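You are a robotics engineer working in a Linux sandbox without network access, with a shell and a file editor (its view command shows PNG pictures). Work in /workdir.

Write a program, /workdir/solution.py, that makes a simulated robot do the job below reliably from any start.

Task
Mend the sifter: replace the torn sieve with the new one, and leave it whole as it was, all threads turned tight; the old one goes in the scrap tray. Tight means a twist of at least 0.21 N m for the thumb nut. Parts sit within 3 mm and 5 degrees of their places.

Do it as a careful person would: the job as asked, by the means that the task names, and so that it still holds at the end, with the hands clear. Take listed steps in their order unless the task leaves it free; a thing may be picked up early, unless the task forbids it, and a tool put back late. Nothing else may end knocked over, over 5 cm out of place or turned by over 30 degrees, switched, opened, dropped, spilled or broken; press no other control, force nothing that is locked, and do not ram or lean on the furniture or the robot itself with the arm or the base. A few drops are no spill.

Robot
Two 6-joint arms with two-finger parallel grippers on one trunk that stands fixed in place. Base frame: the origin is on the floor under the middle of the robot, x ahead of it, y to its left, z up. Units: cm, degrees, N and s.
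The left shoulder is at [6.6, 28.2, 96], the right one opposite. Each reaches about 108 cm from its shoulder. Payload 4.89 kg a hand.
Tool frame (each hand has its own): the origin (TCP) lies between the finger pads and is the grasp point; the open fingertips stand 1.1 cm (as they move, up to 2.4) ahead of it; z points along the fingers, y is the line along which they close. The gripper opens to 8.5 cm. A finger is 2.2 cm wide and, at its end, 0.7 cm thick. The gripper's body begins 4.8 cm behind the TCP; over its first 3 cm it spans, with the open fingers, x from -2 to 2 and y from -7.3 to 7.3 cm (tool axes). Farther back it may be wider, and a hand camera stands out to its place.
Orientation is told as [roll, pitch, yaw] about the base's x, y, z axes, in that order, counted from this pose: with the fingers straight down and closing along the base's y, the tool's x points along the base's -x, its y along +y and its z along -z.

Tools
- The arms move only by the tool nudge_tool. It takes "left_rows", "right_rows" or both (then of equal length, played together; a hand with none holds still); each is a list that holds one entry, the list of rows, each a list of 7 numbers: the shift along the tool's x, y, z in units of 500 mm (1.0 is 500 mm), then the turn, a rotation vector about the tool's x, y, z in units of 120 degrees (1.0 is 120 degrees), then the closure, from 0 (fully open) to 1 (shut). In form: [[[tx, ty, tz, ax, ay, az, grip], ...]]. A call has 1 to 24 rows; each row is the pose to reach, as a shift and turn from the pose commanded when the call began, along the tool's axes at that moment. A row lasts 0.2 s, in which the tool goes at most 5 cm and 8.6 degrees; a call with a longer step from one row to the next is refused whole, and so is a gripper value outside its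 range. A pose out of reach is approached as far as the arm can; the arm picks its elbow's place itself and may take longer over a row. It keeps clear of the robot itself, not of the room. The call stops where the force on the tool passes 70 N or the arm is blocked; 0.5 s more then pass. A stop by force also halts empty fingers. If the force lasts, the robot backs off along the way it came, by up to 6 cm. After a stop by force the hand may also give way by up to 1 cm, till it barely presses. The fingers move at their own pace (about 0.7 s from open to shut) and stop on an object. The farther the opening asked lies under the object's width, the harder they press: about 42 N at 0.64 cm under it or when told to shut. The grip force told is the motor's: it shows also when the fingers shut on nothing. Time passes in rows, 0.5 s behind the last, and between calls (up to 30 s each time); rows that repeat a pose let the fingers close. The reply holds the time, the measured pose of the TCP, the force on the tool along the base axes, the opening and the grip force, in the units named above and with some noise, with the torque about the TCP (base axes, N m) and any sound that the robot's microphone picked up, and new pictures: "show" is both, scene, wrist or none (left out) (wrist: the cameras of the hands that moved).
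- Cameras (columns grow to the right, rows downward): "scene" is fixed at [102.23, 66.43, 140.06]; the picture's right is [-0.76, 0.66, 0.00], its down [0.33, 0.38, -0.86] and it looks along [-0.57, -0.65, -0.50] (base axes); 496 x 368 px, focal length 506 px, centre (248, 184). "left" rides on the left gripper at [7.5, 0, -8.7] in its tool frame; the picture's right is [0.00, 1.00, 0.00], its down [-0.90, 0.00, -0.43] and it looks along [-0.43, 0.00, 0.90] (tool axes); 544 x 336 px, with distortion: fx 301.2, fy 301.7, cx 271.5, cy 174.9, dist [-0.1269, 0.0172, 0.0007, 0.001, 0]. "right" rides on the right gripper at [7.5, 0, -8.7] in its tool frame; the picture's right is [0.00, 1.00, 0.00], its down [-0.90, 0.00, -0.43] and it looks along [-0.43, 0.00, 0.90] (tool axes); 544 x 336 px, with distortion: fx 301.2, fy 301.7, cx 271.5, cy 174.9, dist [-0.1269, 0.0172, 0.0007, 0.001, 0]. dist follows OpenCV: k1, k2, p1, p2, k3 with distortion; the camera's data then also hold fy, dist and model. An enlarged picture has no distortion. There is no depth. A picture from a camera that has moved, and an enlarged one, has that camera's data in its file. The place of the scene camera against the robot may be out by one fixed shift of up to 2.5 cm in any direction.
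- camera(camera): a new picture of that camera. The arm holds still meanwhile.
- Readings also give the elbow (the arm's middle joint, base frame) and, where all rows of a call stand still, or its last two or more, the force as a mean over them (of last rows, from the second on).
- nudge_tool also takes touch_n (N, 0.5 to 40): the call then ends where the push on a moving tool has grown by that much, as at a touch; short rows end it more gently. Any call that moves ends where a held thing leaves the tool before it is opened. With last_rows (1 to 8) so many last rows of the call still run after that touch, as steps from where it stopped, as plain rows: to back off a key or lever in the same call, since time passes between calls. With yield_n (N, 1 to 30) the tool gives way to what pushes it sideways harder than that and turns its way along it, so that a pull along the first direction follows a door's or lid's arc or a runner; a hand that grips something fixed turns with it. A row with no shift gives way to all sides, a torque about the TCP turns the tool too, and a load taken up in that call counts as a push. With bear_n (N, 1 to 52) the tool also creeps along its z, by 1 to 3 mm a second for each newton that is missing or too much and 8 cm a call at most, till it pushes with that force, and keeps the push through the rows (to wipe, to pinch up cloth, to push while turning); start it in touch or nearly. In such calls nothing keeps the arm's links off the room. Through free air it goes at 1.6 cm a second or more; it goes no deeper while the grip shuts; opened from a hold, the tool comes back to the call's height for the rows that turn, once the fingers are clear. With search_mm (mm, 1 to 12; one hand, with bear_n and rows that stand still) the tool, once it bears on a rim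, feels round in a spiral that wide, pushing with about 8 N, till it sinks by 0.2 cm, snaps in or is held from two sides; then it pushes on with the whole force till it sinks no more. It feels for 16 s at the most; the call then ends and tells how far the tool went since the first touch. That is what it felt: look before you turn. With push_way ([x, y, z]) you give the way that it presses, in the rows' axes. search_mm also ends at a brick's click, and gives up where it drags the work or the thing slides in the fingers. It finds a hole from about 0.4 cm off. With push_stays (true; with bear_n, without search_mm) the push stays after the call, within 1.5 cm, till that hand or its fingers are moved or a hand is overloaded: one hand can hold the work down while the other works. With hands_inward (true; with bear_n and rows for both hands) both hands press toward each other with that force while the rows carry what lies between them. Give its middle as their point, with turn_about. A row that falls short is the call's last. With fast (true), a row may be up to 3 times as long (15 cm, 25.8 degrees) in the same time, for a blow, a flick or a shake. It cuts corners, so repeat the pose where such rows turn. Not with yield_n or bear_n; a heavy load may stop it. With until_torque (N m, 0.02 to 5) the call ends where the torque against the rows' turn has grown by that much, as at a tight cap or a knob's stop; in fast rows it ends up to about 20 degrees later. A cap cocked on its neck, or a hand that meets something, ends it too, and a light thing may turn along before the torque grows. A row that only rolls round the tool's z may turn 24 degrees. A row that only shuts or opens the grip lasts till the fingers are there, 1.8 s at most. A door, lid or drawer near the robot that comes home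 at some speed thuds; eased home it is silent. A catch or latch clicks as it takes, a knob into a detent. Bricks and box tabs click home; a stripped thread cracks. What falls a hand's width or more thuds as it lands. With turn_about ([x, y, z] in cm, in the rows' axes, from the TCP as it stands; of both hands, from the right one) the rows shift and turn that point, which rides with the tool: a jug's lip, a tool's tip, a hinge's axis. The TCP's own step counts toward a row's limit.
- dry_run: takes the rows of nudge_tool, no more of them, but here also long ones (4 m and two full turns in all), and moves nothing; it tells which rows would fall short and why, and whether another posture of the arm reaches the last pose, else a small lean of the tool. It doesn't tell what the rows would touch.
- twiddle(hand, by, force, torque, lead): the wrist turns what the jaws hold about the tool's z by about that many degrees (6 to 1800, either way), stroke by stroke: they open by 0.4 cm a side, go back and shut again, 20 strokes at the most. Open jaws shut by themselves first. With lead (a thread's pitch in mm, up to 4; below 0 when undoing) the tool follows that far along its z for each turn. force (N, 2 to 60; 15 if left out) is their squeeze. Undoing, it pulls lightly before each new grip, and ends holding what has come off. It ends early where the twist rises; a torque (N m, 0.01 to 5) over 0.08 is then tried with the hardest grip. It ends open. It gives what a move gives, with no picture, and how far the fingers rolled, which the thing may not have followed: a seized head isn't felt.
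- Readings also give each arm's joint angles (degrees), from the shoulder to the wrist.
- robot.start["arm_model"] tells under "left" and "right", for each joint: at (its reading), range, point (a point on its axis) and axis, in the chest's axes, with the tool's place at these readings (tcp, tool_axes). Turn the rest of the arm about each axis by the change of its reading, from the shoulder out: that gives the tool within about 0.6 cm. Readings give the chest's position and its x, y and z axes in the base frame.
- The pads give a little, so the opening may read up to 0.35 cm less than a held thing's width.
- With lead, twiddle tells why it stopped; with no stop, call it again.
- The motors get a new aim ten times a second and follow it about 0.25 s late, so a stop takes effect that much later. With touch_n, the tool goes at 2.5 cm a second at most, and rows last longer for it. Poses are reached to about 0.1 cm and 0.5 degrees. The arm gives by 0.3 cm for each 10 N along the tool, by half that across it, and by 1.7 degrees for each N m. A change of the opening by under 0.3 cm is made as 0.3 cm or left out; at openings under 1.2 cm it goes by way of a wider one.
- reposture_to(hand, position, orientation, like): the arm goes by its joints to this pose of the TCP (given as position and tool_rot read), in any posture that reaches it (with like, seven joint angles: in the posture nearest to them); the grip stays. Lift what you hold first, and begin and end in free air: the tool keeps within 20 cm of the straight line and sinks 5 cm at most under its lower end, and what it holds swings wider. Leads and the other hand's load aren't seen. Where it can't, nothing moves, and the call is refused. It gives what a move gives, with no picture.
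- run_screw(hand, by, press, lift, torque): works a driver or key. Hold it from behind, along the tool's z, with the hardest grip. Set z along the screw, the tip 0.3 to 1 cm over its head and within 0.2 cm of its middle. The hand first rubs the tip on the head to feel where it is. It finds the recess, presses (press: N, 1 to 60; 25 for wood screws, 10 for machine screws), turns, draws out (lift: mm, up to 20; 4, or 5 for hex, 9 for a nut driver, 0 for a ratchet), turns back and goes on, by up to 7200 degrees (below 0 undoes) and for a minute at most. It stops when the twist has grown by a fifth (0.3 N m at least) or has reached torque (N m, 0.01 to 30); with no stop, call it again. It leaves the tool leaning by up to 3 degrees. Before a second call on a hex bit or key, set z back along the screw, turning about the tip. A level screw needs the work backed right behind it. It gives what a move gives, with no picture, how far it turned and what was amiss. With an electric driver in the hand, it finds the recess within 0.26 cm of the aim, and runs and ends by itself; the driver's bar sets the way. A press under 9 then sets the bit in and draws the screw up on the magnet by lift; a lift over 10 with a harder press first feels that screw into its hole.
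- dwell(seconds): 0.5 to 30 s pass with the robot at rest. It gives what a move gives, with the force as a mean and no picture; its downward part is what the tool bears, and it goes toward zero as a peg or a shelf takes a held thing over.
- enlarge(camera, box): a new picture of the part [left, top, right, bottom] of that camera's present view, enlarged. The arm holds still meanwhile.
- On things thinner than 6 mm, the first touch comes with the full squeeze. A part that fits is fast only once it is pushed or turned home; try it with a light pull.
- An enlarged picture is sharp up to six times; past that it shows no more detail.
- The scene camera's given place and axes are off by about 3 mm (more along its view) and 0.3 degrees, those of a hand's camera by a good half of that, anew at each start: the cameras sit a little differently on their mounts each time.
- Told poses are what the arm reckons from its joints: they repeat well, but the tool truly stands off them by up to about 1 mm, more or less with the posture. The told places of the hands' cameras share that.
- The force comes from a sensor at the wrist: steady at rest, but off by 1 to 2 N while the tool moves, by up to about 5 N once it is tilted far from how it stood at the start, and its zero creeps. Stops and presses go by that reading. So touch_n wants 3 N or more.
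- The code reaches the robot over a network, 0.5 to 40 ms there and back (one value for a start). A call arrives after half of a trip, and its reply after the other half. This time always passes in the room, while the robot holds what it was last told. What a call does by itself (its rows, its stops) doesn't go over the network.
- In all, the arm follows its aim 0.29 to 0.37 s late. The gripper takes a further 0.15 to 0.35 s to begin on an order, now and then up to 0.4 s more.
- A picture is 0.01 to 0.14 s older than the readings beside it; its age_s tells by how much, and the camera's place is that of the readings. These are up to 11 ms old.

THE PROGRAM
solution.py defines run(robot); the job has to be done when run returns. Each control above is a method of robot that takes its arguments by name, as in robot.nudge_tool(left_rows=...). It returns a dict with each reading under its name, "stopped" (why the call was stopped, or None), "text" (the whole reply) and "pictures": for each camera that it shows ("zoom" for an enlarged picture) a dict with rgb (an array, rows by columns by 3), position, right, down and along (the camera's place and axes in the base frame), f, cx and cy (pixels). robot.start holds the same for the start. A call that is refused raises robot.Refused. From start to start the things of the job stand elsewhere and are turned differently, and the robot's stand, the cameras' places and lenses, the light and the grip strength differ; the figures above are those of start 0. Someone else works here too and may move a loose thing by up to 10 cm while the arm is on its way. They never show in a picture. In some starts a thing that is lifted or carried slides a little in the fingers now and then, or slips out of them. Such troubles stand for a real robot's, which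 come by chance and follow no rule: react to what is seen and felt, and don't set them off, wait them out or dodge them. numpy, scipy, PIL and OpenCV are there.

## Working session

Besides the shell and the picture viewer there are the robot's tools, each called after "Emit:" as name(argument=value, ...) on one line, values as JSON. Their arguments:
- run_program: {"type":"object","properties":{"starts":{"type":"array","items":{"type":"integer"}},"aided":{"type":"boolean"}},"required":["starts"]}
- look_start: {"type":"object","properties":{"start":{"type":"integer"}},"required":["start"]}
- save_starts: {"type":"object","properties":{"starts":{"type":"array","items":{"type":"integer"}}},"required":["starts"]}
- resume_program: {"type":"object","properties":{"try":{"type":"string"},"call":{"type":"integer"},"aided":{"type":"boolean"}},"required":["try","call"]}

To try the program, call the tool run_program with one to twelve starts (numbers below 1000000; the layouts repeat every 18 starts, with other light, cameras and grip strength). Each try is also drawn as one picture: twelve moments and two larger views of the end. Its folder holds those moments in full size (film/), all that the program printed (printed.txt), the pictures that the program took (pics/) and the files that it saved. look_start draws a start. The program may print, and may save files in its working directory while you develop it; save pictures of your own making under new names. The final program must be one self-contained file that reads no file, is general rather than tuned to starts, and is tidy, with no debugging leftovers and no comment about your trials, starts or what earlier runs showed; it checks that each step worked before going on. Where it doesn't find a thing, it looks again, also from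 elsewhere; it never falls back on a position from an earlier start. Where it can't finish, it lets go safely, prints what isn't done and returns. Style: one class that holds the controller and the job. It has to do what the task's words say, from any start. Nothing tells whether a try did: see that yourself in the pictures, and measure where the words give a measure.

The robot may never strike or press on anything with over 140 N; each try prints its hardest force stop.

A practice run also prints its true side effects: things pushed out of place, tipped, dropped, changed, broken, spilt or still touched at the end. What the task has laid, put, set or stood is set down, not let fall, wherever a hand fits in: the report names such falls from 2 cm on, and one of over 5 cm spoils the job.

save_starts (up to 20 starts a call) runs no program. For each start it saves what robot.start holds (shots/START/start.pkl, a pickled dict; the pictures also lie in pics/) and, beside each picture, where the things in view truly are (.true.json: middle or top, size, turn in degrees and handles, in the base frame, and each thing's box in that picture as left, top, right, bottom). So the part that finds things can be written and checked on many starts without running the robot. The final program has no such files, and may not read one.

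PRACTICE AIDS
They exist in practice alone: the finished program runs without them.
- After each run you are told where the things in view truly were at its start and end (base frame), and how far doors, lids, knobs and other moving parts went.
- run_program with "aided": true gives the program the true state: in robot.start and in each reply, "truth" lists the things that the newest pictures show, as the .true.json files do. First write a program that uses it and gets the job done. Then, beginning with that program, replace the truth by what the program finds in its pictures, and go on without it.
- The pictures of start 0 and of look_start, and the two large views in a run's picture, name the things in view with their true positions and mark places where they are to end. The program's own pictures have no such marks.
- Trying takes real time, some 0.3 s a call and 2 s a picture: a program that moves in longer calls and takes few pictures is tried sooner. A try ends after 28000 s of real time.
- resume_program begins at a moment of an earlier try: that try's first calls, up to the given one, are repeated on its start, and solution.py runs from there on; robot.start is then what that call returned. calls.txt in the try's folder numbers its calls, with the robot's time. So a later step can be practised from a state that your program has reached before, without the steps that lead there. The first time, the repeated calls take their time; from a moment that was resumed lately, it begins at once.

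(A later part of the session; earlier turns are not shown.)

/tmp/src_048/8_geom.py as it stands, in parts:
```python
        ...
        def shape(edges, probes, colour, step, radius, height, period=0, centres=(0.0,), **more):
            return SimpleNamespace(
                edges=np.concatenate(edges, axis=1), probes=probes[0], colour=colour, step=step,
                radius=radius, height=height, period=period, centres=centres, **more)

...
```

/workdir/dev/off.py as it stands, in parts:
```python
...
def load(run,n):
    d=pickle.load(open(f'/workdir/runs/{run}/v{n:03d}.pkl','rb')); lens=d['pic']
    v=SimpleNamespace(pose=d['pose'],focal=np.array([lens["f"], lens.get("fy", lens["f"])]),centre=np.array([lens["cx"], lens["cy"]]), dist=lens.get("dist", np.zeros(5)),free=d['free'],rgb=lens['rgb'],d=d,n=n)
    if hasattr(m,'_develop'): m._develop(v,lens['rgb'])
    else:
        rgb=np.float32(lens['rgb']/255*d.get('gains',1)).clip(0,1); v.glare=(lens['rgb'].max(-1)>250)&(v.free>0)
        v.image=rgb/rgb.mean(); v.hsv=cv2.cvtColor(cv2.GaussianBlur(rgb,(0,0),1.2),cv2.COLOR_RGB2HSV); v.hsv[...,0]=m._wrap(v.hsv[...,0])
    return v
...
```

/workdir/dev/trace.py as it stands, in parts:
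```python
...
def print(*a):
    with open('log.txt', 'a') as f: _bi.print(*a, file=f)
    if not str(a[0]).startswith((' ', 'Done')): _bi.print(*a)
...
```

Emit:
run_program(starts=[7000,7001,7002,7003,7004,7005,7006,7007,7008,7009,7010,7011])

```text
start 7000: the program ran to its end; ended at 950 s after 520 calls; force stops 0; side effects: none; picture: runs/049_start7000/film.png
truly, at the start (base frame, cm): sifter stand middle [64.6, 2.9, 86.0], turned -18.0 degrees; sieve pan middle [64.6, 2.9, 79.7], turned -18.0 degrees; blue sieve middle [64.6, 2.9, 82.9], turned -18.0 degrees; new sieve middle [56.8, 32.6, 77.9], turned -139.0 degrees; red sieve middle [64.6, 2.9, 89.3], turned -18.0 degrees; sieve lid middle [64.6, 2.9, 92.2], turned -18.0 degrees; clamp bar middle [64.6, 2.9, 94.4], turned -18.0 degrees; thumb nut middle [57.0, 5.3, 95.9], turned -18.0 degrees; thumb nut middle [72.2, 0.5, 95.9], turned -18.0 degrees; torn sieve middle [64.6, 2.9, 86.1], turned -18.0 degrees; scrap tray top [83.4, -8.5, 76.4], turned -45.0 degrees
truly, at the end (base frame, cm): sifter stand middle [65.0, 3.2, 86.0], turned -19.0 degrees; sieve pan middle [65.1, 3.3, 79.7], turned -19.0 degrees; blue sieve middle [65.1, 3.3, 82.9], turned -19.0 degrees; new sieve middle [65.1, 3.3, 86.1], turned -156.0 degrees; red sieve middle [65.1, 3.3, 89.3], turned -19.0 degrees; sieve lid middle [65.1, 3.4, 92.2], turned -18.0 degrees; clamp bar middle [65.0, 3.3, 94.4], turned -19.0 degrees; thumb nut middle [57.4, 5.8, 95.9], turned 66.0 degrees; thumb nut middle [72.6, 0.7, 95.9], turned 70.0 degrees; torn sieve middle [83.3, -8.5, 78.3], turned -94.0 degrees; scrap tray top [83.4, -8.5, 76.4], turned -45.0 degrees
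Done: find the sifter, the new sieve and the tray
Done: unscrew the first nut
Done: unscrew the second nut
Done: take off the clamp bar
Done: take off the lid
Done: take off the upper sieve
Done: put the torn sieve in the tray
Done: put on the new sieve
Done: put on the upper sieve
Done: put on the lid
Done: put on the clamp bar
Done: screw the first nut tight
Done: screw the second nut tight

start 7001: the program ran to its end; ended at 1238 s after 669 calls; force stops 0; side effects: none; picture: runs/049_start7001/film.png
truly, at the start (base frame, cm): sifter stand middle [79.7, 4.4, 86.0], turned -51.0 degrees; sieve pan middle [79.7, 4.4, 79.7], turned -51.0 degrees; blue sieve middle [79.7, 4.4, 82.9], turned -51.0 degrees; new sieve middle [82.7, 24.7, 77.9], turned 7.0 degrees; red sieve middle [79.7, 4.4, 89.3], turned -51.0 degrees; sieve lid middle [79.7, 4.4, 92.2], turned -51.0 degrees; clamp bar middle [79.7, 4.4, 94.4], turned -51.0 degrees; thumb nut middle [74.6, 10.6, 95.9], turned -51.0 degrees; thumb nut middle [84.7, -1.8, 95.9], turned -51.0 degrees; torn sieve middle [79.7, 4.4, 86.1], turned -51.0 degrees; scrap tray top [101.1, -12.0, 76.4], turned -45.0 degrees
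truly, at the end (base frame, cm): sifter stand middle [79.9, 3.7, 86.0], turned -55.0 degrees; sieve pan middle [79.8, 3.8, 79.7], turned -54.0 degrees; blue sieve middle [79.8, 3.8, 82.9], turned -54.0 degrees; new sieve middle [79.8, 3.8, 86.2], turned -50.0 degrees; red sieve middle [79.9, 3.7, 89.4], turned -54.0 degrees; sieve lid middle [79.9, 3.8, 92.3], turned -54.0 degrees; clamp bar middle [79.9, 3.7, 94.5], turned -55.0 degrees; thumb nut middle [75.3, 10.3, 95.9], turned 53.0 degrees; thumb nut middle [84.5, -2.8, 96.0], turned 47.0 degrees; torn sieve middle [100.7, -12.0, 78.3], turned -25.0 degrees; scrap tray top [101.1, -12.0, 76.4], turned -45.0 degrees
Done: find the sifter, the new sieve and the tray
Done: unscrew the first nut
Done: unscrew the second nut
Done: take off the clamp bar
Done: take off the lid
Done: take off the upper sieve
Done: put the torn sieve in the tray
Done: put on the new sieve
Done: put on the upper sieve
Done: put on the lid
Done: put on the clamp bar
Done: screw the first nut tight
Done: screw the second nut tight

start 7002: the program ran to its end; ended at 985 s after 524 calls; force stops 0; side effects: none; picture: runs/049_start7002/film.png
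truly, at the start (base frame, cm): sifter stand middle [55.7, 17.3, 86.0], turned -62.0 degrees; sieve pan middle [55.7, 17.3, 79.7], turned -62.0 degrees; blue sieve middle [55.7, 17.3, 82.9], turned -62.0 degrees; new sieve middle [36.6, 32.4, 77.9], turned -114.0 degrees; red sieve middle [55.7, 17.3, 89.3], turned -62.0 degrees; sieve lid middle [55.7, 17.3, 92.2], turned -62.0 degrees; clamp bar middle [55.7, 17.3, 94.4], turned -62.0 degrees; thumb nut middle [51.8, 24.4, 95.9], turned -62.0 degrees; thumb nut middle [59.5, 10.3, 95.9], turned -62.0 degrees; torn sieve middle [55.7, 17.3, 86.1], turned -62.0 degrees; scrap tray top [79.9, -5.0, 76.4], turned -45.0 degrees
truly, at the end (base frame, cm): sifter stand middle [55.6, 17.2, 86.0], turned -61.0 degrees; sieve pan middle [55.6, 17.2, 79.7], turned -61.0 degrees; blue sieve middle [55.7, 17.2, 82.9], turned -61.0 degrees; new sieve middle [55.7, 17.2, 86.2], turned -179.0 degrees; red sieve middle [55.7, 17.2, 89.4], turned -61.0 degrees; sieve lid middle [55.7, 17.2, 92.2], turned -90.0 degrees; clamp bar middle [55.6, 17.3, 94.4], turned -61.0 degrees; thumb nut middle [51.7, 24.3, 95.9], turned 33.0 degrees; thumb nut middle [59.4, 10.2, 95.9], turned 28.0 degrees; torn sieve middle [80.0, -4.9, 78.3], turned -56.0 degrees; scrap tray top [79.9, -5.0, 76.4], turned -45.0 degrees
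Done: find the sifter, the new sieve and the tray
Done: unscrew the first nut
Done: unscrew the second nut
Done: take off the clamp bar
Done: take off the lid
Done: take off the upper sieve
Done: put the torn sieve in the tray
Trying again to put on the new sieve: the new sieve is not where it was
Done: put on the new sieve
Done: put on the upper sieve
Trying again to put on the lid: the lid has slipped out of the fingers
Done: put on the lid
Done: put on the clamp bar
Done: screw the first nut tight
Done: screw the second nut tight

start 7003: the program ran to its end; ended at 982 s after 537 calls; force stops 0; side effects: none; picture: runs/049_start7003/film.png
truly, at the start (base frame, cm): sifter stand middle [83.1, 21.3, 86.0], turned -122.0 degrees; sieve pan middle [83.1, 21.3, 79.7], turned -122.0 degrees; blue sieve middle [83.1, 21.3, 82.9], turned -122.0 degrees; new sieve middle [60.6, 24.7, 77.9], turned 167.0 degrees; red sieve middle [83.1, 21.3, 89.3], turned -122.0 degrees; sieve lid middle [83.1, 21.3, 92.2], turned -122.0 degrees; clamp bar middle [83.1, 21.3, 94.4], turned -122.0 degrees; thumb nut middle [87.4, 28.1, 95.9], turned -122.0 degrees; thumb nut middle [78.8, 14.6, 95.9], turned -122.0 degrees; torn sieve middle [83.1, 21.3, 86.1], turned -122.0 degrees; scrap tray top [94.0, -12.0, 76.4], turned -45.0 degrees
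truly, at the end (base frame, cm): sifter stand middle [83.3, 21.4, 86.0], turned -122.0 degrees; sieve pan middle [83.2, 21.4, 79.7], turned -122.0 degrees; blue sieve middle [83.2, 21.4, 82.9], turned -122.0 degrees; new sieve middle [83.2, 21.4, 86.1], turned -136.0 degrees; red sieve middle [83.2, 21.4, 89.3], turned -123.0 degrees; sieve lid middle [83.3, 21.4, 92.2], turned -119.0 degrees; clamp bar middle [83.3, 21.4, 94.4], turned -122.0 degrees; thumb nut middle [87.5, 28.1, 95.9], turned -27.0 degrees; thumb nut middle [79.0, 14.6, 95.9], turned -42.0 degrees; torn sieve middle [93.7, -12.0, 78.3], turned -95.0 degrees; scrap tray top [94.0, -12.0, 76.4], turned -45.0 degrees
Done: find the sifter, the new sieve and the tray
Done: unscrew the first nut
Done: unscrew the second nut
Done: take off the clamp bar
Done: take off the lid
Done: take off the upper sieve
Done: put the torn sieve in the tray
Done: put on the new sieve
Done: put on the upper sieve
Done: put on the lid
Done: put on the clamp bar
Done: screw the first nut tight
Done: screw the second nut tight

start 7004: the program ran to its end; ended at 1133 s after 551 calls; force stops 0; side effects: none; picture: runs/049_start7004/film.png
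truly, at the start (base frame, cm): sifter stand middle [66.5, 19.6, 86.0], turned -53.0 degrees; sieve pan middle [66.5, 19.6, 79.7], turned -53.0 degrees; blue sieve middle [66.5, 19.6, 82.9], turned -53.0 degrees; new sieve middle [50.2, 37.3, 77.9], turned 60.0 degrees; red sieve middle [66.5, 19.6, 89.3], turned -53.0 degrees; sieve lid middle [66.5, 19.6, 92.2], turned -53.0 degrees; clamp bar middle [66.5, 19.6, 94.4], turned -53.0 degrees; thumb nut middle [61.7, 26.0, 95.9], turned -53.0 degrees; thumb nut middle [71.4, 13.3, 95.9], turned -53.0 degrees; torn sieve middle [66.5, 19.6, 86.1], turned -53.0 degrees; scrap tray top [87.0, -5.0, 76.4], turned -45.0 degrees
truly, at the end (base frame, cm): sifter stand middle [66.5, 19.7, 86.0], turned -54.0 degrees; sieve pan middle [66.5, 19.8, 79.7], turned -54.0 degrees; blue sieve middle [66.5, 19.8, 82.9], turned -54.0 degrees; new sieve middle [66.5, 19.8, 86.1], turned 7.0 degrees; red sieve middle [66.5, 19.8, 89.3], turned -54.0 degrees; sieve lid middle [66.5, 19.8, 92.2], turned -54.0 degrees; clamp bar middle [66.5, 19.7, 94.4], turned -54.0 degrees; thumb nut middle [61.8, 26.2, 95.9], turned 30.0 degrees; thumb nut middle [71.2, 13.3, 95.9], turned -95.0 degrees; torn sieve middle [86.9, -4.7, 78.3], turned -135.0 degrees; scrap tray top [87.0, -5.0, 76.4], turned -45.0 degrees
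Done: find the sifter, the new sieve and the tray
Done: unscrew the first nut
Done: unscrew the second nut
Done: take off the clamp bar
Done: take off the lid
Done: take off the upper sieve
Done: put the torn sieve in the tray
Done: put on the new sieve
Done: put on the upper sieve
Done: put on the lid
Trying again to put on the clamp bar: the clamp bar has slipped out of the fingers
Trying again to put on the clamp bar: the clamp bar has slipped out of the fingers
Trying again to put on the clamp bar: the fingers have missed the clamp bar
Done: put on the clamp bar
Done: screw the first nut tight
Trying again to screw the second nut tight: the second nut has slipped out of the fingers
Done: screw the second nut tight

start 7005: the program ran to its end; ended at 891 s after 496 calls; force stops 0; side effects: none; picture: runs/049_start7005/film.png
truly, at the start (base frame, cm): sifter stand middle [56.5, 10.3, 86.0], turned -14.0 degrees; sieve pan middle [56.5, 10.3, 79.7], turned -14.0 degrees; blue sieve middle [56.5, 10.3, 82.9], turned -14.0 degrees; new sieve middle [68.1, 35.9, 77.9], turned -71.0 degrees; red sieve middle [56.5, 10.3, 89.3], turned -14.0 degrees; sieve lid middle [56.5, 10.3, 92.2], turned -14.0 degrees; clamp bar middle [56.5, 10.3, 94.4], turned -14.0 degrees; thumb nut middle [48.7, 12.2, 95.9], turned -14.0 degrees; thumb nut middle [64.3, 8.4, 95.9], turned -14.0 degrees; torn sieve middle [56.5, 10.3, 86.1], turned -14.0 degrees; scrap tray top [79.9, -5.0, 76.4], turned -45.0 degrees
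truly, at the end (base frame, cm): sifter stand middle [56.4, 10.0, 86.0], turned -14.0 degrees; sieve pan middle [56.3, 10.0, 79.7], turned -14.0 degrees; blue sieve middle [56.3, 10.0, 82.9], turned -14.0 degrees; new sieve middle [56.3, 10.0, 86.1], turned -86.0 degrees; red sieve middle [56.3, 10.0, 89.4], turned -14.0 degrees; sieve lid middle [56.3, 10.0, 92.2], turned -14.0 degrees; clamp bar middle [56.4, 10.0, 94.5], turned -14.0 degrees; thumb nut middle [48.6, 12.0, 96.0], turned 102.0 degrees; thumb nut middle [64.1, 8.1, 95.9], turned 69.0 degrees; torn sieve middle [79.6, -5.0, 78.3], turned -35.0 degrees; scrap tray top [79.9, -5.0, 76.4], turned -45.0 degrees
Done: find the sifter, the new sieve and the tray
Done: unscrew the first nut
Done: unscrew the second nut
Done: take off the clamp bar
Done: take off the lid
Done: take off the upper sieve
Done: put the torn sieve in the tray
Done: put on the new sieve
Done: put on the upper sieve
Done: put on the lid
Done: put on the clamp bar
Done: screw the first nut tight
Done: screw the second nut tight

start 7006: the program ran to its end; ended at 902 s after 502 calls; force stops 0; side effects: none; picture: runs/049_start7006/film.png
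truly, at the start (base frame, cm): sifter stand middle [61.1, 11.4, 86.0], turned -112.0 degrees; sieve pan middle [61.1, 11.4, 79.7], turned -112.0 degrees; blue sieve middle [61.1, 11.4, 82.9], turned -112.0 degrees; new sieve middle [40.4, 22.3, 77.9], turned -3.0 degrees; red sieve middle [61.1, 11.4, 89.3], turned -112.0 degrees; sieve lid middle [61.1, 11.4, 92.2], turned -112.0 degrees; clamp bar middle [61.1, 11.4, 94.4], turned -112.0 degrees; thumb nut middle [64.1, 18.8, 95.9], turned -112.0 degrees; thumb nut middle [58.2, 3.9, 95.9], turned -112.0 degrees; torn sieve middle [61.1, 11.4, 86.1], turned -112.0 degrees; scrap tray top [79.9, -12.0, 76.4], turned -45.0 degrees
truly, at the end (base frame, cm): sifter stand middle [61.3, 11.5, 86.0], turned -110.0 degrees; sieve pan middle [61.2, 11.5, 79.7], turned -110.0 degrees; blue sieve middle [61.2, 11.5, 82.9], turned -110.0 degrees; new sieve middle [61.2, 11.5, 86.1], turned 67.0 degrees; red sieve middle [61.2, 11.5, 89.3], turned -110.0 degrees; sieve lid middle [61.2, 11.6, 92.2], turned -110.0 degrees; clamp bar middle [61.4, 11.5, 94.5], turned -111.0 degrees; thumb nut middle [64.1, 19.0, 96.0], turned 4.0 degrees; thumb nut middle [58.5, 4.0, 95.9], turned -20.0 degrees; torn sieve middle [79.8, -11.7, 78.3], turned -175.0 degrees; scrap tray top [79.9, -12.0, 76.4], turned -45.0 degrees
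Done: find the sifter, the new sieve and the tray
Done: unscrew the first nut
Done: unscrew the second nut
Done: take off the clamp bar
Done: take off the lid
Done: take off the upper sieve
Done: put the torn sieve in the tray
Done: put on the new sieve
Done: put on the upper sieve
Done: put on the lid
Done: put on the clamp bar
Done: screw the first nut tight
Done: screw the second nut tight

start 7007: the program ran to its end; ended at 975 s after 528 calls; force stops 0; side effects: none; picture: runs/049_start7007/film.png
truly, at the start (base frame, cm): sifter stand middle [65.0, 9.4, 86.0], turned -31.0 degrees; sieve pan middle [65.0, 9.4, 79.7], turned -31.0 degrees; blue sieve middle [65.0, 9.4, 82.9], turned -31.0 degrees; new sieve middle [49.8, 29.5, 77.9], turned -17.0 degrees; red sieve middle [65.0, 9.4, 89.3], turned -31.0 degrees; sieve lid middle [65.0, 9.4, 92.2], turned -31.0 degrees; clamp bar middle [65.0, 9.4, 94.4], turned -31.0 degrees; thumb nut middle [58.1, 13.5, 95.9], turned -31.0 degrees; thumb nut middle [71.9, 5.3, 95.9], turned -31.0 degrees; torn sieve middle [65.0, 9.4, 86.1], turned -31.0 degrees; scrap tray top [87.0, -5.0, 76.4], turned -45.0 degrees
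truly, at the end (base frame, cm): sifter stand middle [64.7, 9.2, 86.0], turned -31.0 degrees; sieve pan middle [64.7, 9.2, 79.7], turned -31.0 degrees; blue sieve middle [64.7, 9.2, 82.9], turned -31.0 degrees; new sieve middle [64.7, 9.2, 86.1], turned -47.0 degrees; red sieve middle [64.7, 9.2, 89.3], turned -32.0 degrees; sieve lid middle [64.7, 9.1, 92.2], turned -36.0 degrees; clamp bar middle [64.7, 9.2, 94.4], turned -31.0 degrees; thumb nut middle [57.9, 13.3, 95.9], turned 44.0 degrees; thumb nut middle [71.6, 5.0, 95.9], turned 53.0 degrees; torn sieve middle [86.7, -5.0, 78.3], turned 25.0 degrees
Done: find the sifter, the new sieve and the tray
Done: unscrew the first nut
Done: unscrew the second nut
Done: take off the clamp bar
Done: take off the lid
Done: take off the upper sieve
Done: put the torn sieve in the tray
Done: put on the new sieve
Done: put on the upper sieve
Done: put on the lid
Done: put on the clamp bar
Done: screw the first nut tight
Done: screw the second nut tight

start 7008: the program ran to its end; ended at 978 s after 533 calls; force stops 0; side effects: none; picture: runs/049_start7008/film.png
truly, at the start (base frame, cm): sifter stand middle [74.5, 17.3, 86.0], turned -101.0 degrees; sieve pan middle [74.5, 17.3, 79.7], turned -101.0 degrees; blue sieve middle [74.5, 17.3, 82.9], turned -101.0 degrees; new sieve middle [66.9, 40.7, 77.9], turned -91.0 degrees; red sieve middle [74.5, 17.3, 89.3], turned -101.0 degrees; sieve lid middle [74.5, 17.3, 92.2], turned -101.0 degrees; clamp bar middle [74.5, 17.3, 94.4], turned -101.0 degrees; thumb nut middle [76.0, 25.2, 95.9], turned -101.0 degrees; thumb nut middle [73.0, 9.5, 95.9], turned -101.0 degrees; torn sieve middle [74.5, 17.3, 86.1], turned -101.0 degrees;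 scrap tray top [101.1, -5.0, 76.4], turned -45.0 degrees
truly, at the end (base frame, cm): sifter stand middle [74.6, 17.2, 86.0], turned -101.0 degrees; sieve pan middle [74.6, 17.2, 79.7], turned -101.0 degrees; blue sieve middle [74.6, 17.2, 82.9], turned -101.0 degrees; new sieve middle [74.6, 17.2, 86.1], turned -12.0 degrees; red sieve middle [74.6, 17.2, 89.3], turned -100.0 degrees; sieve lid middle [74.7, 17.2, 92.2], turned -101.0 degrees; clamp bar middle [74.6, 17.2, 94.4], turned -101.0 degrees; thumb nut middle [76.1, 25.1, 95.9], turned -14.0 degrees; thumb nut middle [73.1, 9.4, 95.9], turned -16.0 degrees; torn sieve middle [100.9, -5.3, 78.3], turned -138.0 degrees; scrap tray top [101.1, -5.0, 76.4], turned -45.0 degrees
Done: find the sifter, the new sieve and the tray
Done: unscrew the first nut
Done: unscrew the second nut
Done: take off the clamp bar
Done: take off the lid
Done: take off the upper sieve
Done: put the torn sieve in the tray
Done: put on the new sieve
Done: put on the upper sieve
Done: put on the lid
Done: put on the clamp bar
Done: screw the first nut tight
Done: screw the second nut tight

start 7009: the program ran to its end; ended at 998 s after 537 calls; force stops 0; side effects: none; picture: runs/049_start7009/film.png
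truly, at the start (base frame, cm): sifter stand middle [80.9, 12.7, 86.0], turned -100.0 degrees; sieve pan middle [80.9, 12.7, 79.7], turned -100.0 degrees; blue sieve middle [80.9, 12.7, 82.9], turned -100.0 degrees; new sieve middle [61.4, 25.7, 77.9], turned -5.0 degrees; red sieve middle [80.9, 12.7, 89.3], turned -100.0 degrees; sieve lid middle [80.9, 12.7, 92.2], turned -100.0 degrees; clamp bar middle [80.9, 12.7, 94.4], turned -100.0 degrees; thumb nut middle [82.3, 20.6, 95.9], turned -100.0 degrees; thumb nut middle [79.5, 4.8, 95.9], turned -100.0 degrees; torn sieve middle [80.9, 12.7, 86.1], turned -100.0 degrees; scrap tray top [101.1, -5.0, 76.4], turned -45.0 degrees
truly, at the end (base frame, cm): sifter stand middle [80.9, 12.5, 86.0], turned -101.0 degrees; sieve pan middle [80.8, 12.5, 79.7], turned -102.0 degrees; blue sieve middle [80.8, 12.5, 82.9], turned -102.0 degrees; new sieve middle [80.8, 12.5, 86.1], turned 76.0 degrees; red sieve middle [80.8, 12.5, 89.4], turned -100.0 degrees; sieve lid middle [80.8, 12.5, 92.3], turned -100.0 degrees; clamp bar middle [81.0, 12.5, 94.5], turned -101.0 degrees; thumb nut middle [82.5, 20.3, 96.0], turned 15.0 degrees; thumb nut middle [79.3, 4.6, 95.9], turned -5.0 degrees; torn sieve middle [101.0, -4.8, 78.3], turned -136.0 degrees
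Done: find the sifter, the new sieve and the tray
Done: unscrew the first nut
Done: unscrew the second nut
Done: take off the clamp bar
Done: take off the lid
Done: take off the upper sieve
Done: put the torn sieve in the tray
Done: put on the new sieve
Done: put on the upper sieve
Done: put on the lid
Done: put on the clamp bar
Done: screw the first nut tight
Done: screw the second nut tight

start 7010: the program ran to its end; ended at 898 s after 513 calls; force stops 0; side effects: none; picture: runs/049_start7010/film.png
truly, at the start (base frame, cm): sifter stand middle [64.7, 14.8, 86.0], turned 3.0 degrees; sieve pan middle [64.7, 14.8, 79.7], turned 3.0 degrees; blue sieve middle [64.7, 14.8, 82.9], turned 3.0 degrees; new sieve middle [42.6, 26.3, 77.9], turned -178.0 degrees; red sieve middle [64.7, 14.8, 89.3], turned 3.0 degrees; sieve lid middle [64.7, 14.8, 92.2], turned 3.0 degrees; clamp bar middle [64.7, 14.8, 94.4], turned 3.0 degrees; thumb nut middle [56.7, 14.3, 95.9], turned 3.0 degrees; thumb nut middle [72.6, 15.2, 95.9], turned 3.0 degrees; torn sieve middle [64.7, 14.8, 86.1], turned 3.0 degrees; scrap tray top [79.9, -5.0, 76.4], turned -45.0 degrees
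truly, at the end (base frame, cm): sifter stand middle [64.7, 14.9, 86.0], turned 3.0 degrees; sieve pan middle [64.6, 14.9, 79.7], turned 3.0 degrees; blue sieve middle [64.5, 14.9, 82.9], turned 3.0 degrees; new sieve middle [64.5, 14.9, 86.1], turned -177.0 degrees; red sieve middle [64.5, 14.9, 89.3], turned 2.0 degrees; sieve lid middle [64.6, 14.8, 92.2], turned 44.0 degrees; clamp bar middle [64.6, 14.9, 94.4], turned 3.0 degrees; thumb nut middle [56.7, 14.4, 95.9], turned 90.0 degrees; thumb nut middle [72.6, 15.4, 95.9], turned 87.0 degrees; torn sieve middle [79.6, -5.0, 78.3], turned -24.0 degrees; scrap tray top [79.9, -5.0, 76.4], turned -45.0 degrees
Done: find the sifter, the new sieve and the tray
Done: unscrew the first nut
Done: unscrew the second nut
Done: take off the clamp bar
Done: take off the lid
Done: take off the upper sieve
Done: put the torn sieve in the tray
Done: put on the new sieve
Done: put on the upper sieve
Trying again to put on the lid: the lid is not where it was
Done: put on the lid
Done: put on the clamp bar
Done: screw the first nut tight
Done: screw the second nut tight

start 7011: the program ran to its end; ended at 1137 s after 624 calls; force stops 0; side effects: none; picture: runs/049_start7011/film.png
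truly, at the start (base frame, cm): sifter stand middle [86.1, 20.0, 86.0], turned -79.0 degrees; sieve pan middle [86.1, 20.0, 79.7], turned -79.0 degrees; blue sieve middle [86.1, 20.0, 82.9], turned -79.0 degrees; new sieve middle [66.0, 31.1, 77.9], turned 165.0 degrees; red sieve middle [86.1, 20.0, 89.3], turned -79.0 degrees; sieve lid middle [86.1, 20.0, 92.2], turned -79.0 degrees; clamp bar middle [86.1, 20.0, 94.4], turned -79.0 degrees; thumb nut middle [84.5, 27.9, 95.9], turned -79.0 degrees; thumb nut middle [87.6, 12.2, 95.9], turned -79.0 degrees; torn sieve middle [86.1, 20.0, 86.1], turned -79.0 degrees; scrap tray top [94.0, -5.0, 76.4], turned -45.0 degrees
truly, at the end (base frame, cm): sifter stand middle [86.1, 19.8, 86.0], turned -79.0 degrees; sieve pan middle [86.2, 19.8, 79.7], turned -79.0 degrees; blue sieve middle [86.2, 19.8, 82.9], turned -79.0 degrees; new sieve middle [86.2, 19.8, 86.1], turned 87.0 degrees; red sieve middle [86.2, 19.8, 89.3], turned -80.0 degrees; sieve lid middle [86.2, 19.8, 92.2], turned -79.0 degrees; clamp bar middle [86.1, 19.8, 94.4], turned -79.0 degrees; thumb nut middle [84.6, 27.7, 95.9], turned 9.0 degrees; thumb nut middle [87.6, 12.0, 95.9], turned 19.0 degrees; torn sieve middle [93.7, -5.1, 78.3], turned -54.0 degrees
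Done: find the sifter, the new sieve and the tray
Done: unscrew the first nut
Done: unscrew the second nut
Done: take off the clamp bar
Done: take off the lid
Done: take off the upper sieve
Done: put the torn sieve in the tray
Done: put on the new sieve
Trying again to put on the upper sieve: the upper sieve does not go home
Trying again to put on the upper sieve: the upper sieve does not go home
Trying again to put on the upper sieve: the upper sieve does not go home
Done: put on the upper sieve
Done: put on the lid
Done: put on the clamp bar
Done: screw the first nut tight
Trying again to screw the second nut tight: the second nut lies too askew in the fingers
Trying again to screw the second nut tight: the second nut lies too askew in the fingers
Trying again to screw the second nut tight: the second nut lies too askew in the fingers
Done: screw the second nut tight
```

```bash
cd /workdir; cat src/*.py | cmp - solution.py && echo "solution = clean build"; cp solution.py /tmp/solution_049.py; ls runs/049_start7011; cat runs/049_start7011/printed.txt; ls runs/049_start7011/film runs/049_start7011/pics | head -30; sed -n 1,12p runs/049_start7011/calls.txt
```

```text
solution = clean build
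calls.txt
film
film.png
pics
printed.txt
solution.py
Done: find the sifter, the new sieve and the tray
Done: unscrew the first nut
Done: unscrew the second nut
Done: take off the clamp bar
Done: take off the lid
Done: take off the upper sieve
Done: put the torn sieve in the tray
Done: put on the new sieve
Trying again to put on the upper sieve: the upper sieve does not go home
Trying again to put on the upper sieve: the upper sieve does not go home
Trying again to put on the upper sieve: the upper sieve does not go home
Done: put on the upper sieve
Done: put on the lid
Done: put on the clamp bar
Done: screw the first nut tight
Trying again to screw the second nut tight: the second nut lies too askew in the fingers
Trying again to screw the second nut tight: the second nut lies too askew in the fingers
Trying again to screw the second nut tight: the second nut lies too askew in the fingers
Done: screw the second nut tight
runs/049_start7011/film:
00_0s.png
01_35s.png
02_77s.png
03_137s.png
04_190s.png
05_268s.png
06_371s.png
07_514s.png
08_674s.png
09_832s.png
10_973s.png
11_1137s.png

runs/049_start7011/pics:
000_left.json
000_left.png
000_right.json
000_right.png
000_scene.json
000_scene.png
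004_left.json
004_left.png
007_left.json
007_left.png
010_left.json
010_left.png
013_left.json
013_left.png
016_left.json
1 3.1 s nudge_tool
2 5.7 s nudge_tool
3 5.7 s camera
4 11.7 s nudge_tool
5 11.8 s camera
6 16.8 s nudge_tool
7 16.8 s camera
8 22.4 s nudge_tool
9 22.4 s camera
10 28.1 s nudge_tool
11 28.1 s camera
12 34.5 s nudge_tool
```

View /workdir/runs/049_start7011/film.png

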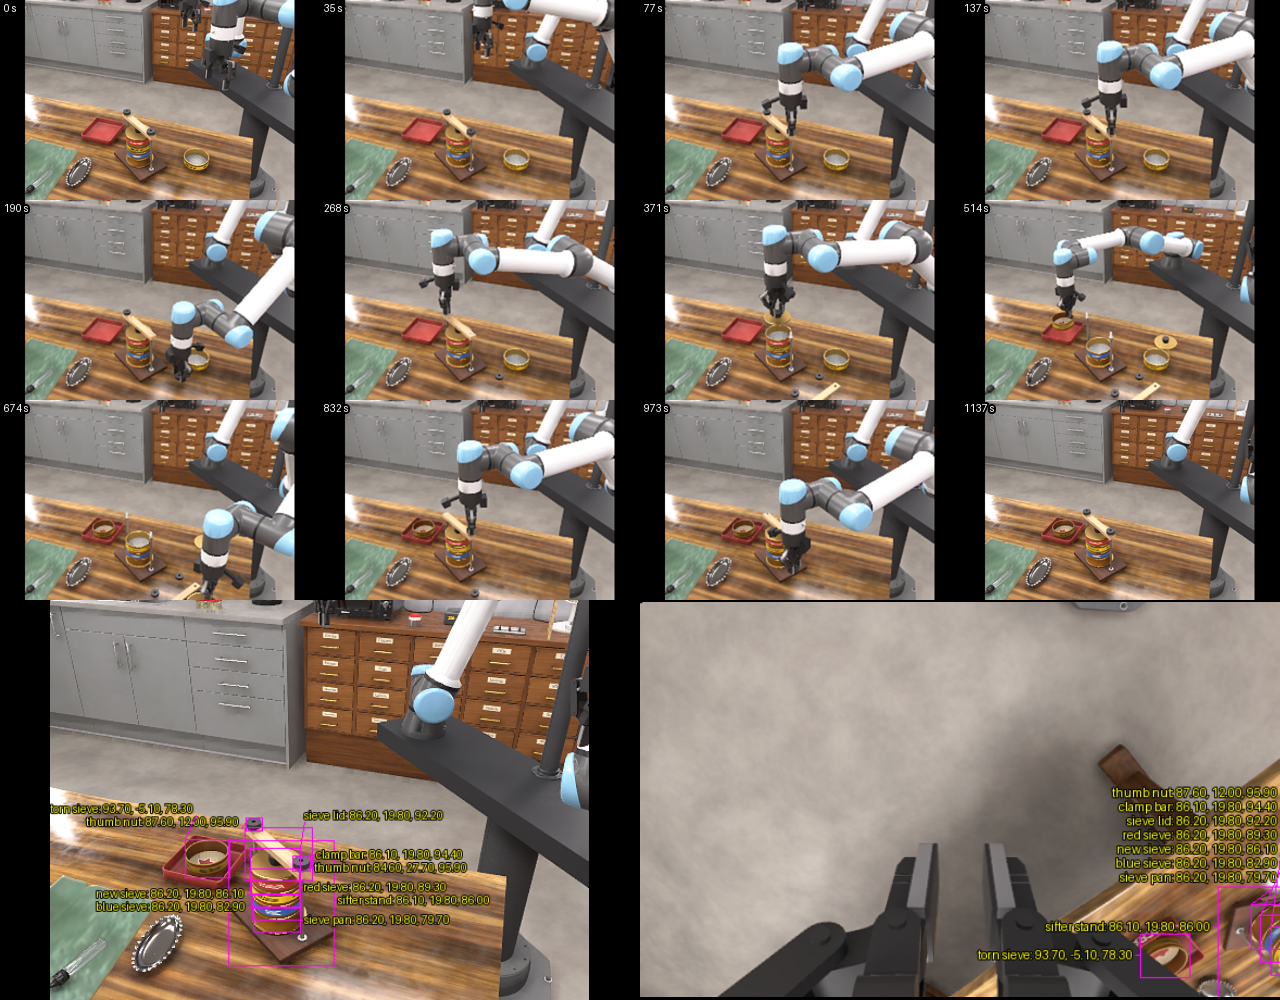

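```bash
cd /workdir; python - <<'E'
import cv2,glob,json,numpy as np
ims=[]
for s in (7000,7003,7006,7008,7010,7011):
    row=[]
    fs=sorted(glob.glob(f'runs/049_start{s}/film/*.png'))
    for f in (fs[0],fs[-1]):
        im=cv2.imread(f); 
        c=json.load(open(f'runs/049_start{s}/pics/000_scene.json'))
        P={7000:(64.6,2.9),7003:(83.1,21.3),7006:(61.1,11.4),7008:(74.5,17.3),7010:(64.7,14.8),7011:(86.1,20)}[s]
        d=np.array([*P,87.])-c['position']; z=d@c['along']
        k=im.shape[1]/496
        u,v=k*(c['cx']+c['f']*(d@c['right'])/z),k*(c['cy']+c['f']*(d@c['down'])/z)
        h=int(75*k); crop=cv2.getRectSubPix(im,(int(h*1.4),2*h),(u,v))
        row.append(cv2.resize(crop,(266,380),interpolation=cv2.INTER_CUBIC))
    ims.append(np.hstack(row))
cv2.imwrite('pics/end49.png',np.vstack([np.hstack(ims[:3]),np.hstack(ims[3:])]))
print(im.shape)
E
cat start0/pics/000_scene.true.json 2>/dev/null | head -c 1500; ls start0 start0/pics; ls shots | head -3
```

```text
(400, 640, 3)
start0:
pics

start0/pics:
000_left.json
000_left.png
000_right.json
000_right.png
000_scene.json
000_scene.png
0
1
10
```

View /workdir/pics/end49.png

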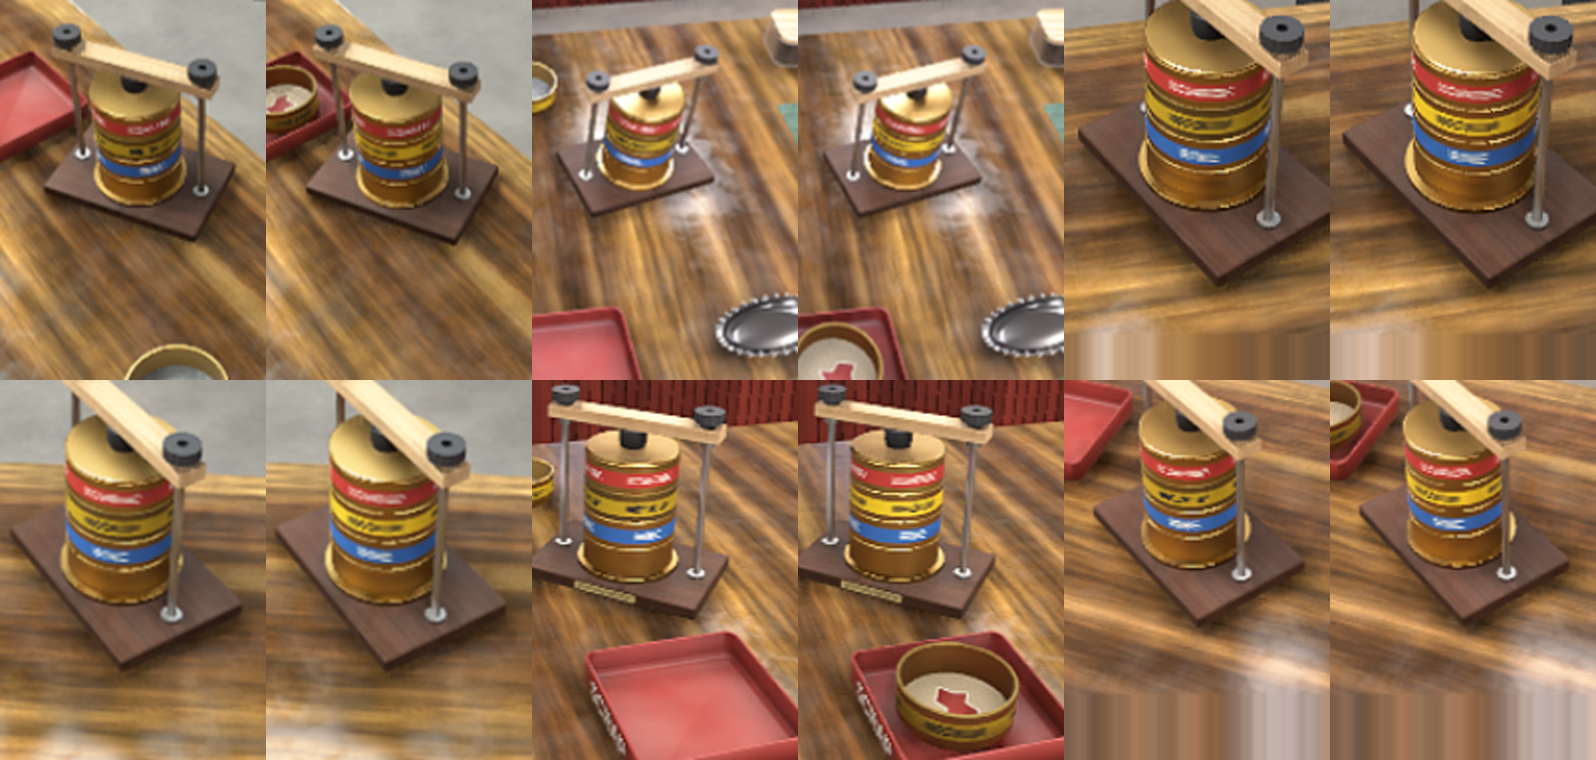

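```bash
cd /workdir; python - <<'E'
import pickle,glob,os,sys,numpy as np
sys.path.insert(0,'/workdir/dev')
from types import SimpleNamespace
rows=[]
for d in sorted(glob.glob('runs/03[0-9]_*')+glob.glob('runs/04[0-8]_*')):
    try:
        L=open(d+'/log.txt').read()
        if 'Done: screw the second' not in L: continue
        T=pickle.load(open(d+'/trace.pkl','rb')).get('truth',[])
    except Exception as e: continue
    names=['sifter stand','sieve pan','blue sieve','new sieve','red sieve','sieve lid','clamp bar']
    for c,t,tr in T[::-1]:
        g={x['name']:x for x in tr if 'centre' in x}
        if all(n in g for n in names): break
    else: continue
    p=np.array([g[n]['centre'][:2] for n in names])
    rel=np.hypot(*(p[1:]-p[0]).T); par=np.hypot(*(p[2:6]-p[1:5]).T)
    rows.append(np.r_[rel,par,max(g[n]['tilt'] for n in names)])
    if rel.max()>.2: print(os.path.basename(d),c,T[-1][0],rel.round(2),par.round(2))
R=np.array(rows); np.set_printoptions(precision=2,suppress=True,linewidth=150)
print(len(R)); print('mean',R.mean(0)); print('max',R.max(0)); print(g['new sieve'])
E
```

```text
033_start3008 516 516 [0.1  0.2  0.2  0.2  0.2  0.14] [0.1 0.  0.  0. ]
036_start3012 550 550 [0.14 0.14 0.14 0.14 0.22 0.1 ] [0.  0.  0.  0.1]
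037_start3025 535 535 [0.1  0.1  0.1  0.14 0.22 0.  ] [0.  0.  0.1 0.1]
037_start3029 524 524 [0.1  0.2  0.2  0.22 0.22 0.  ] [0.1 0.  0.1 0. ]
037_start3031 537 537 [0.14 0.22 0.22 0.14 0.1  0.  ] [0.1 0.  0.1 0.1]
046_start5107 526 526 [0.14 0.14 0.14 0.14 0.22 0.1 ] [0.  0.  0.  0.1]
046_start5152 519 519 [0.1  0.2  0.2  0.2  0.22 0.1 ] [0.1 0.  0.  0.1]
048_start3033 568 568 [0.1  0.1  0.1  0.1  0.2  0.14] [0.  0.  0.  0.1]
048_start3034 522 522 [0.14 0.14 0.14 0.14 0.22 0.1 ] [0.  0.  0.  0.1]
048_start3038 545 545 [0.2  0.2  0.2  0.2  0.2  0.14] [0. 0. 0. 0.]
53
mean [0.09 0.11 0.11 0.11 0.13 0.07 0.02 0.   0.01 0.05 0.17]
max [0.2  0.22 0.22 0.22 0.22 0.14 0.1  0.1  0.1  0.14 1.  ]
{'name': 'new sieve', 'centre': [66.2, 19.4, 86.1], 'size': [10.0, 10.0, 3.9], 'yaw': 7.0, 'tilt': 0, 'foot_top_z': [84.2, 88.1]}
```

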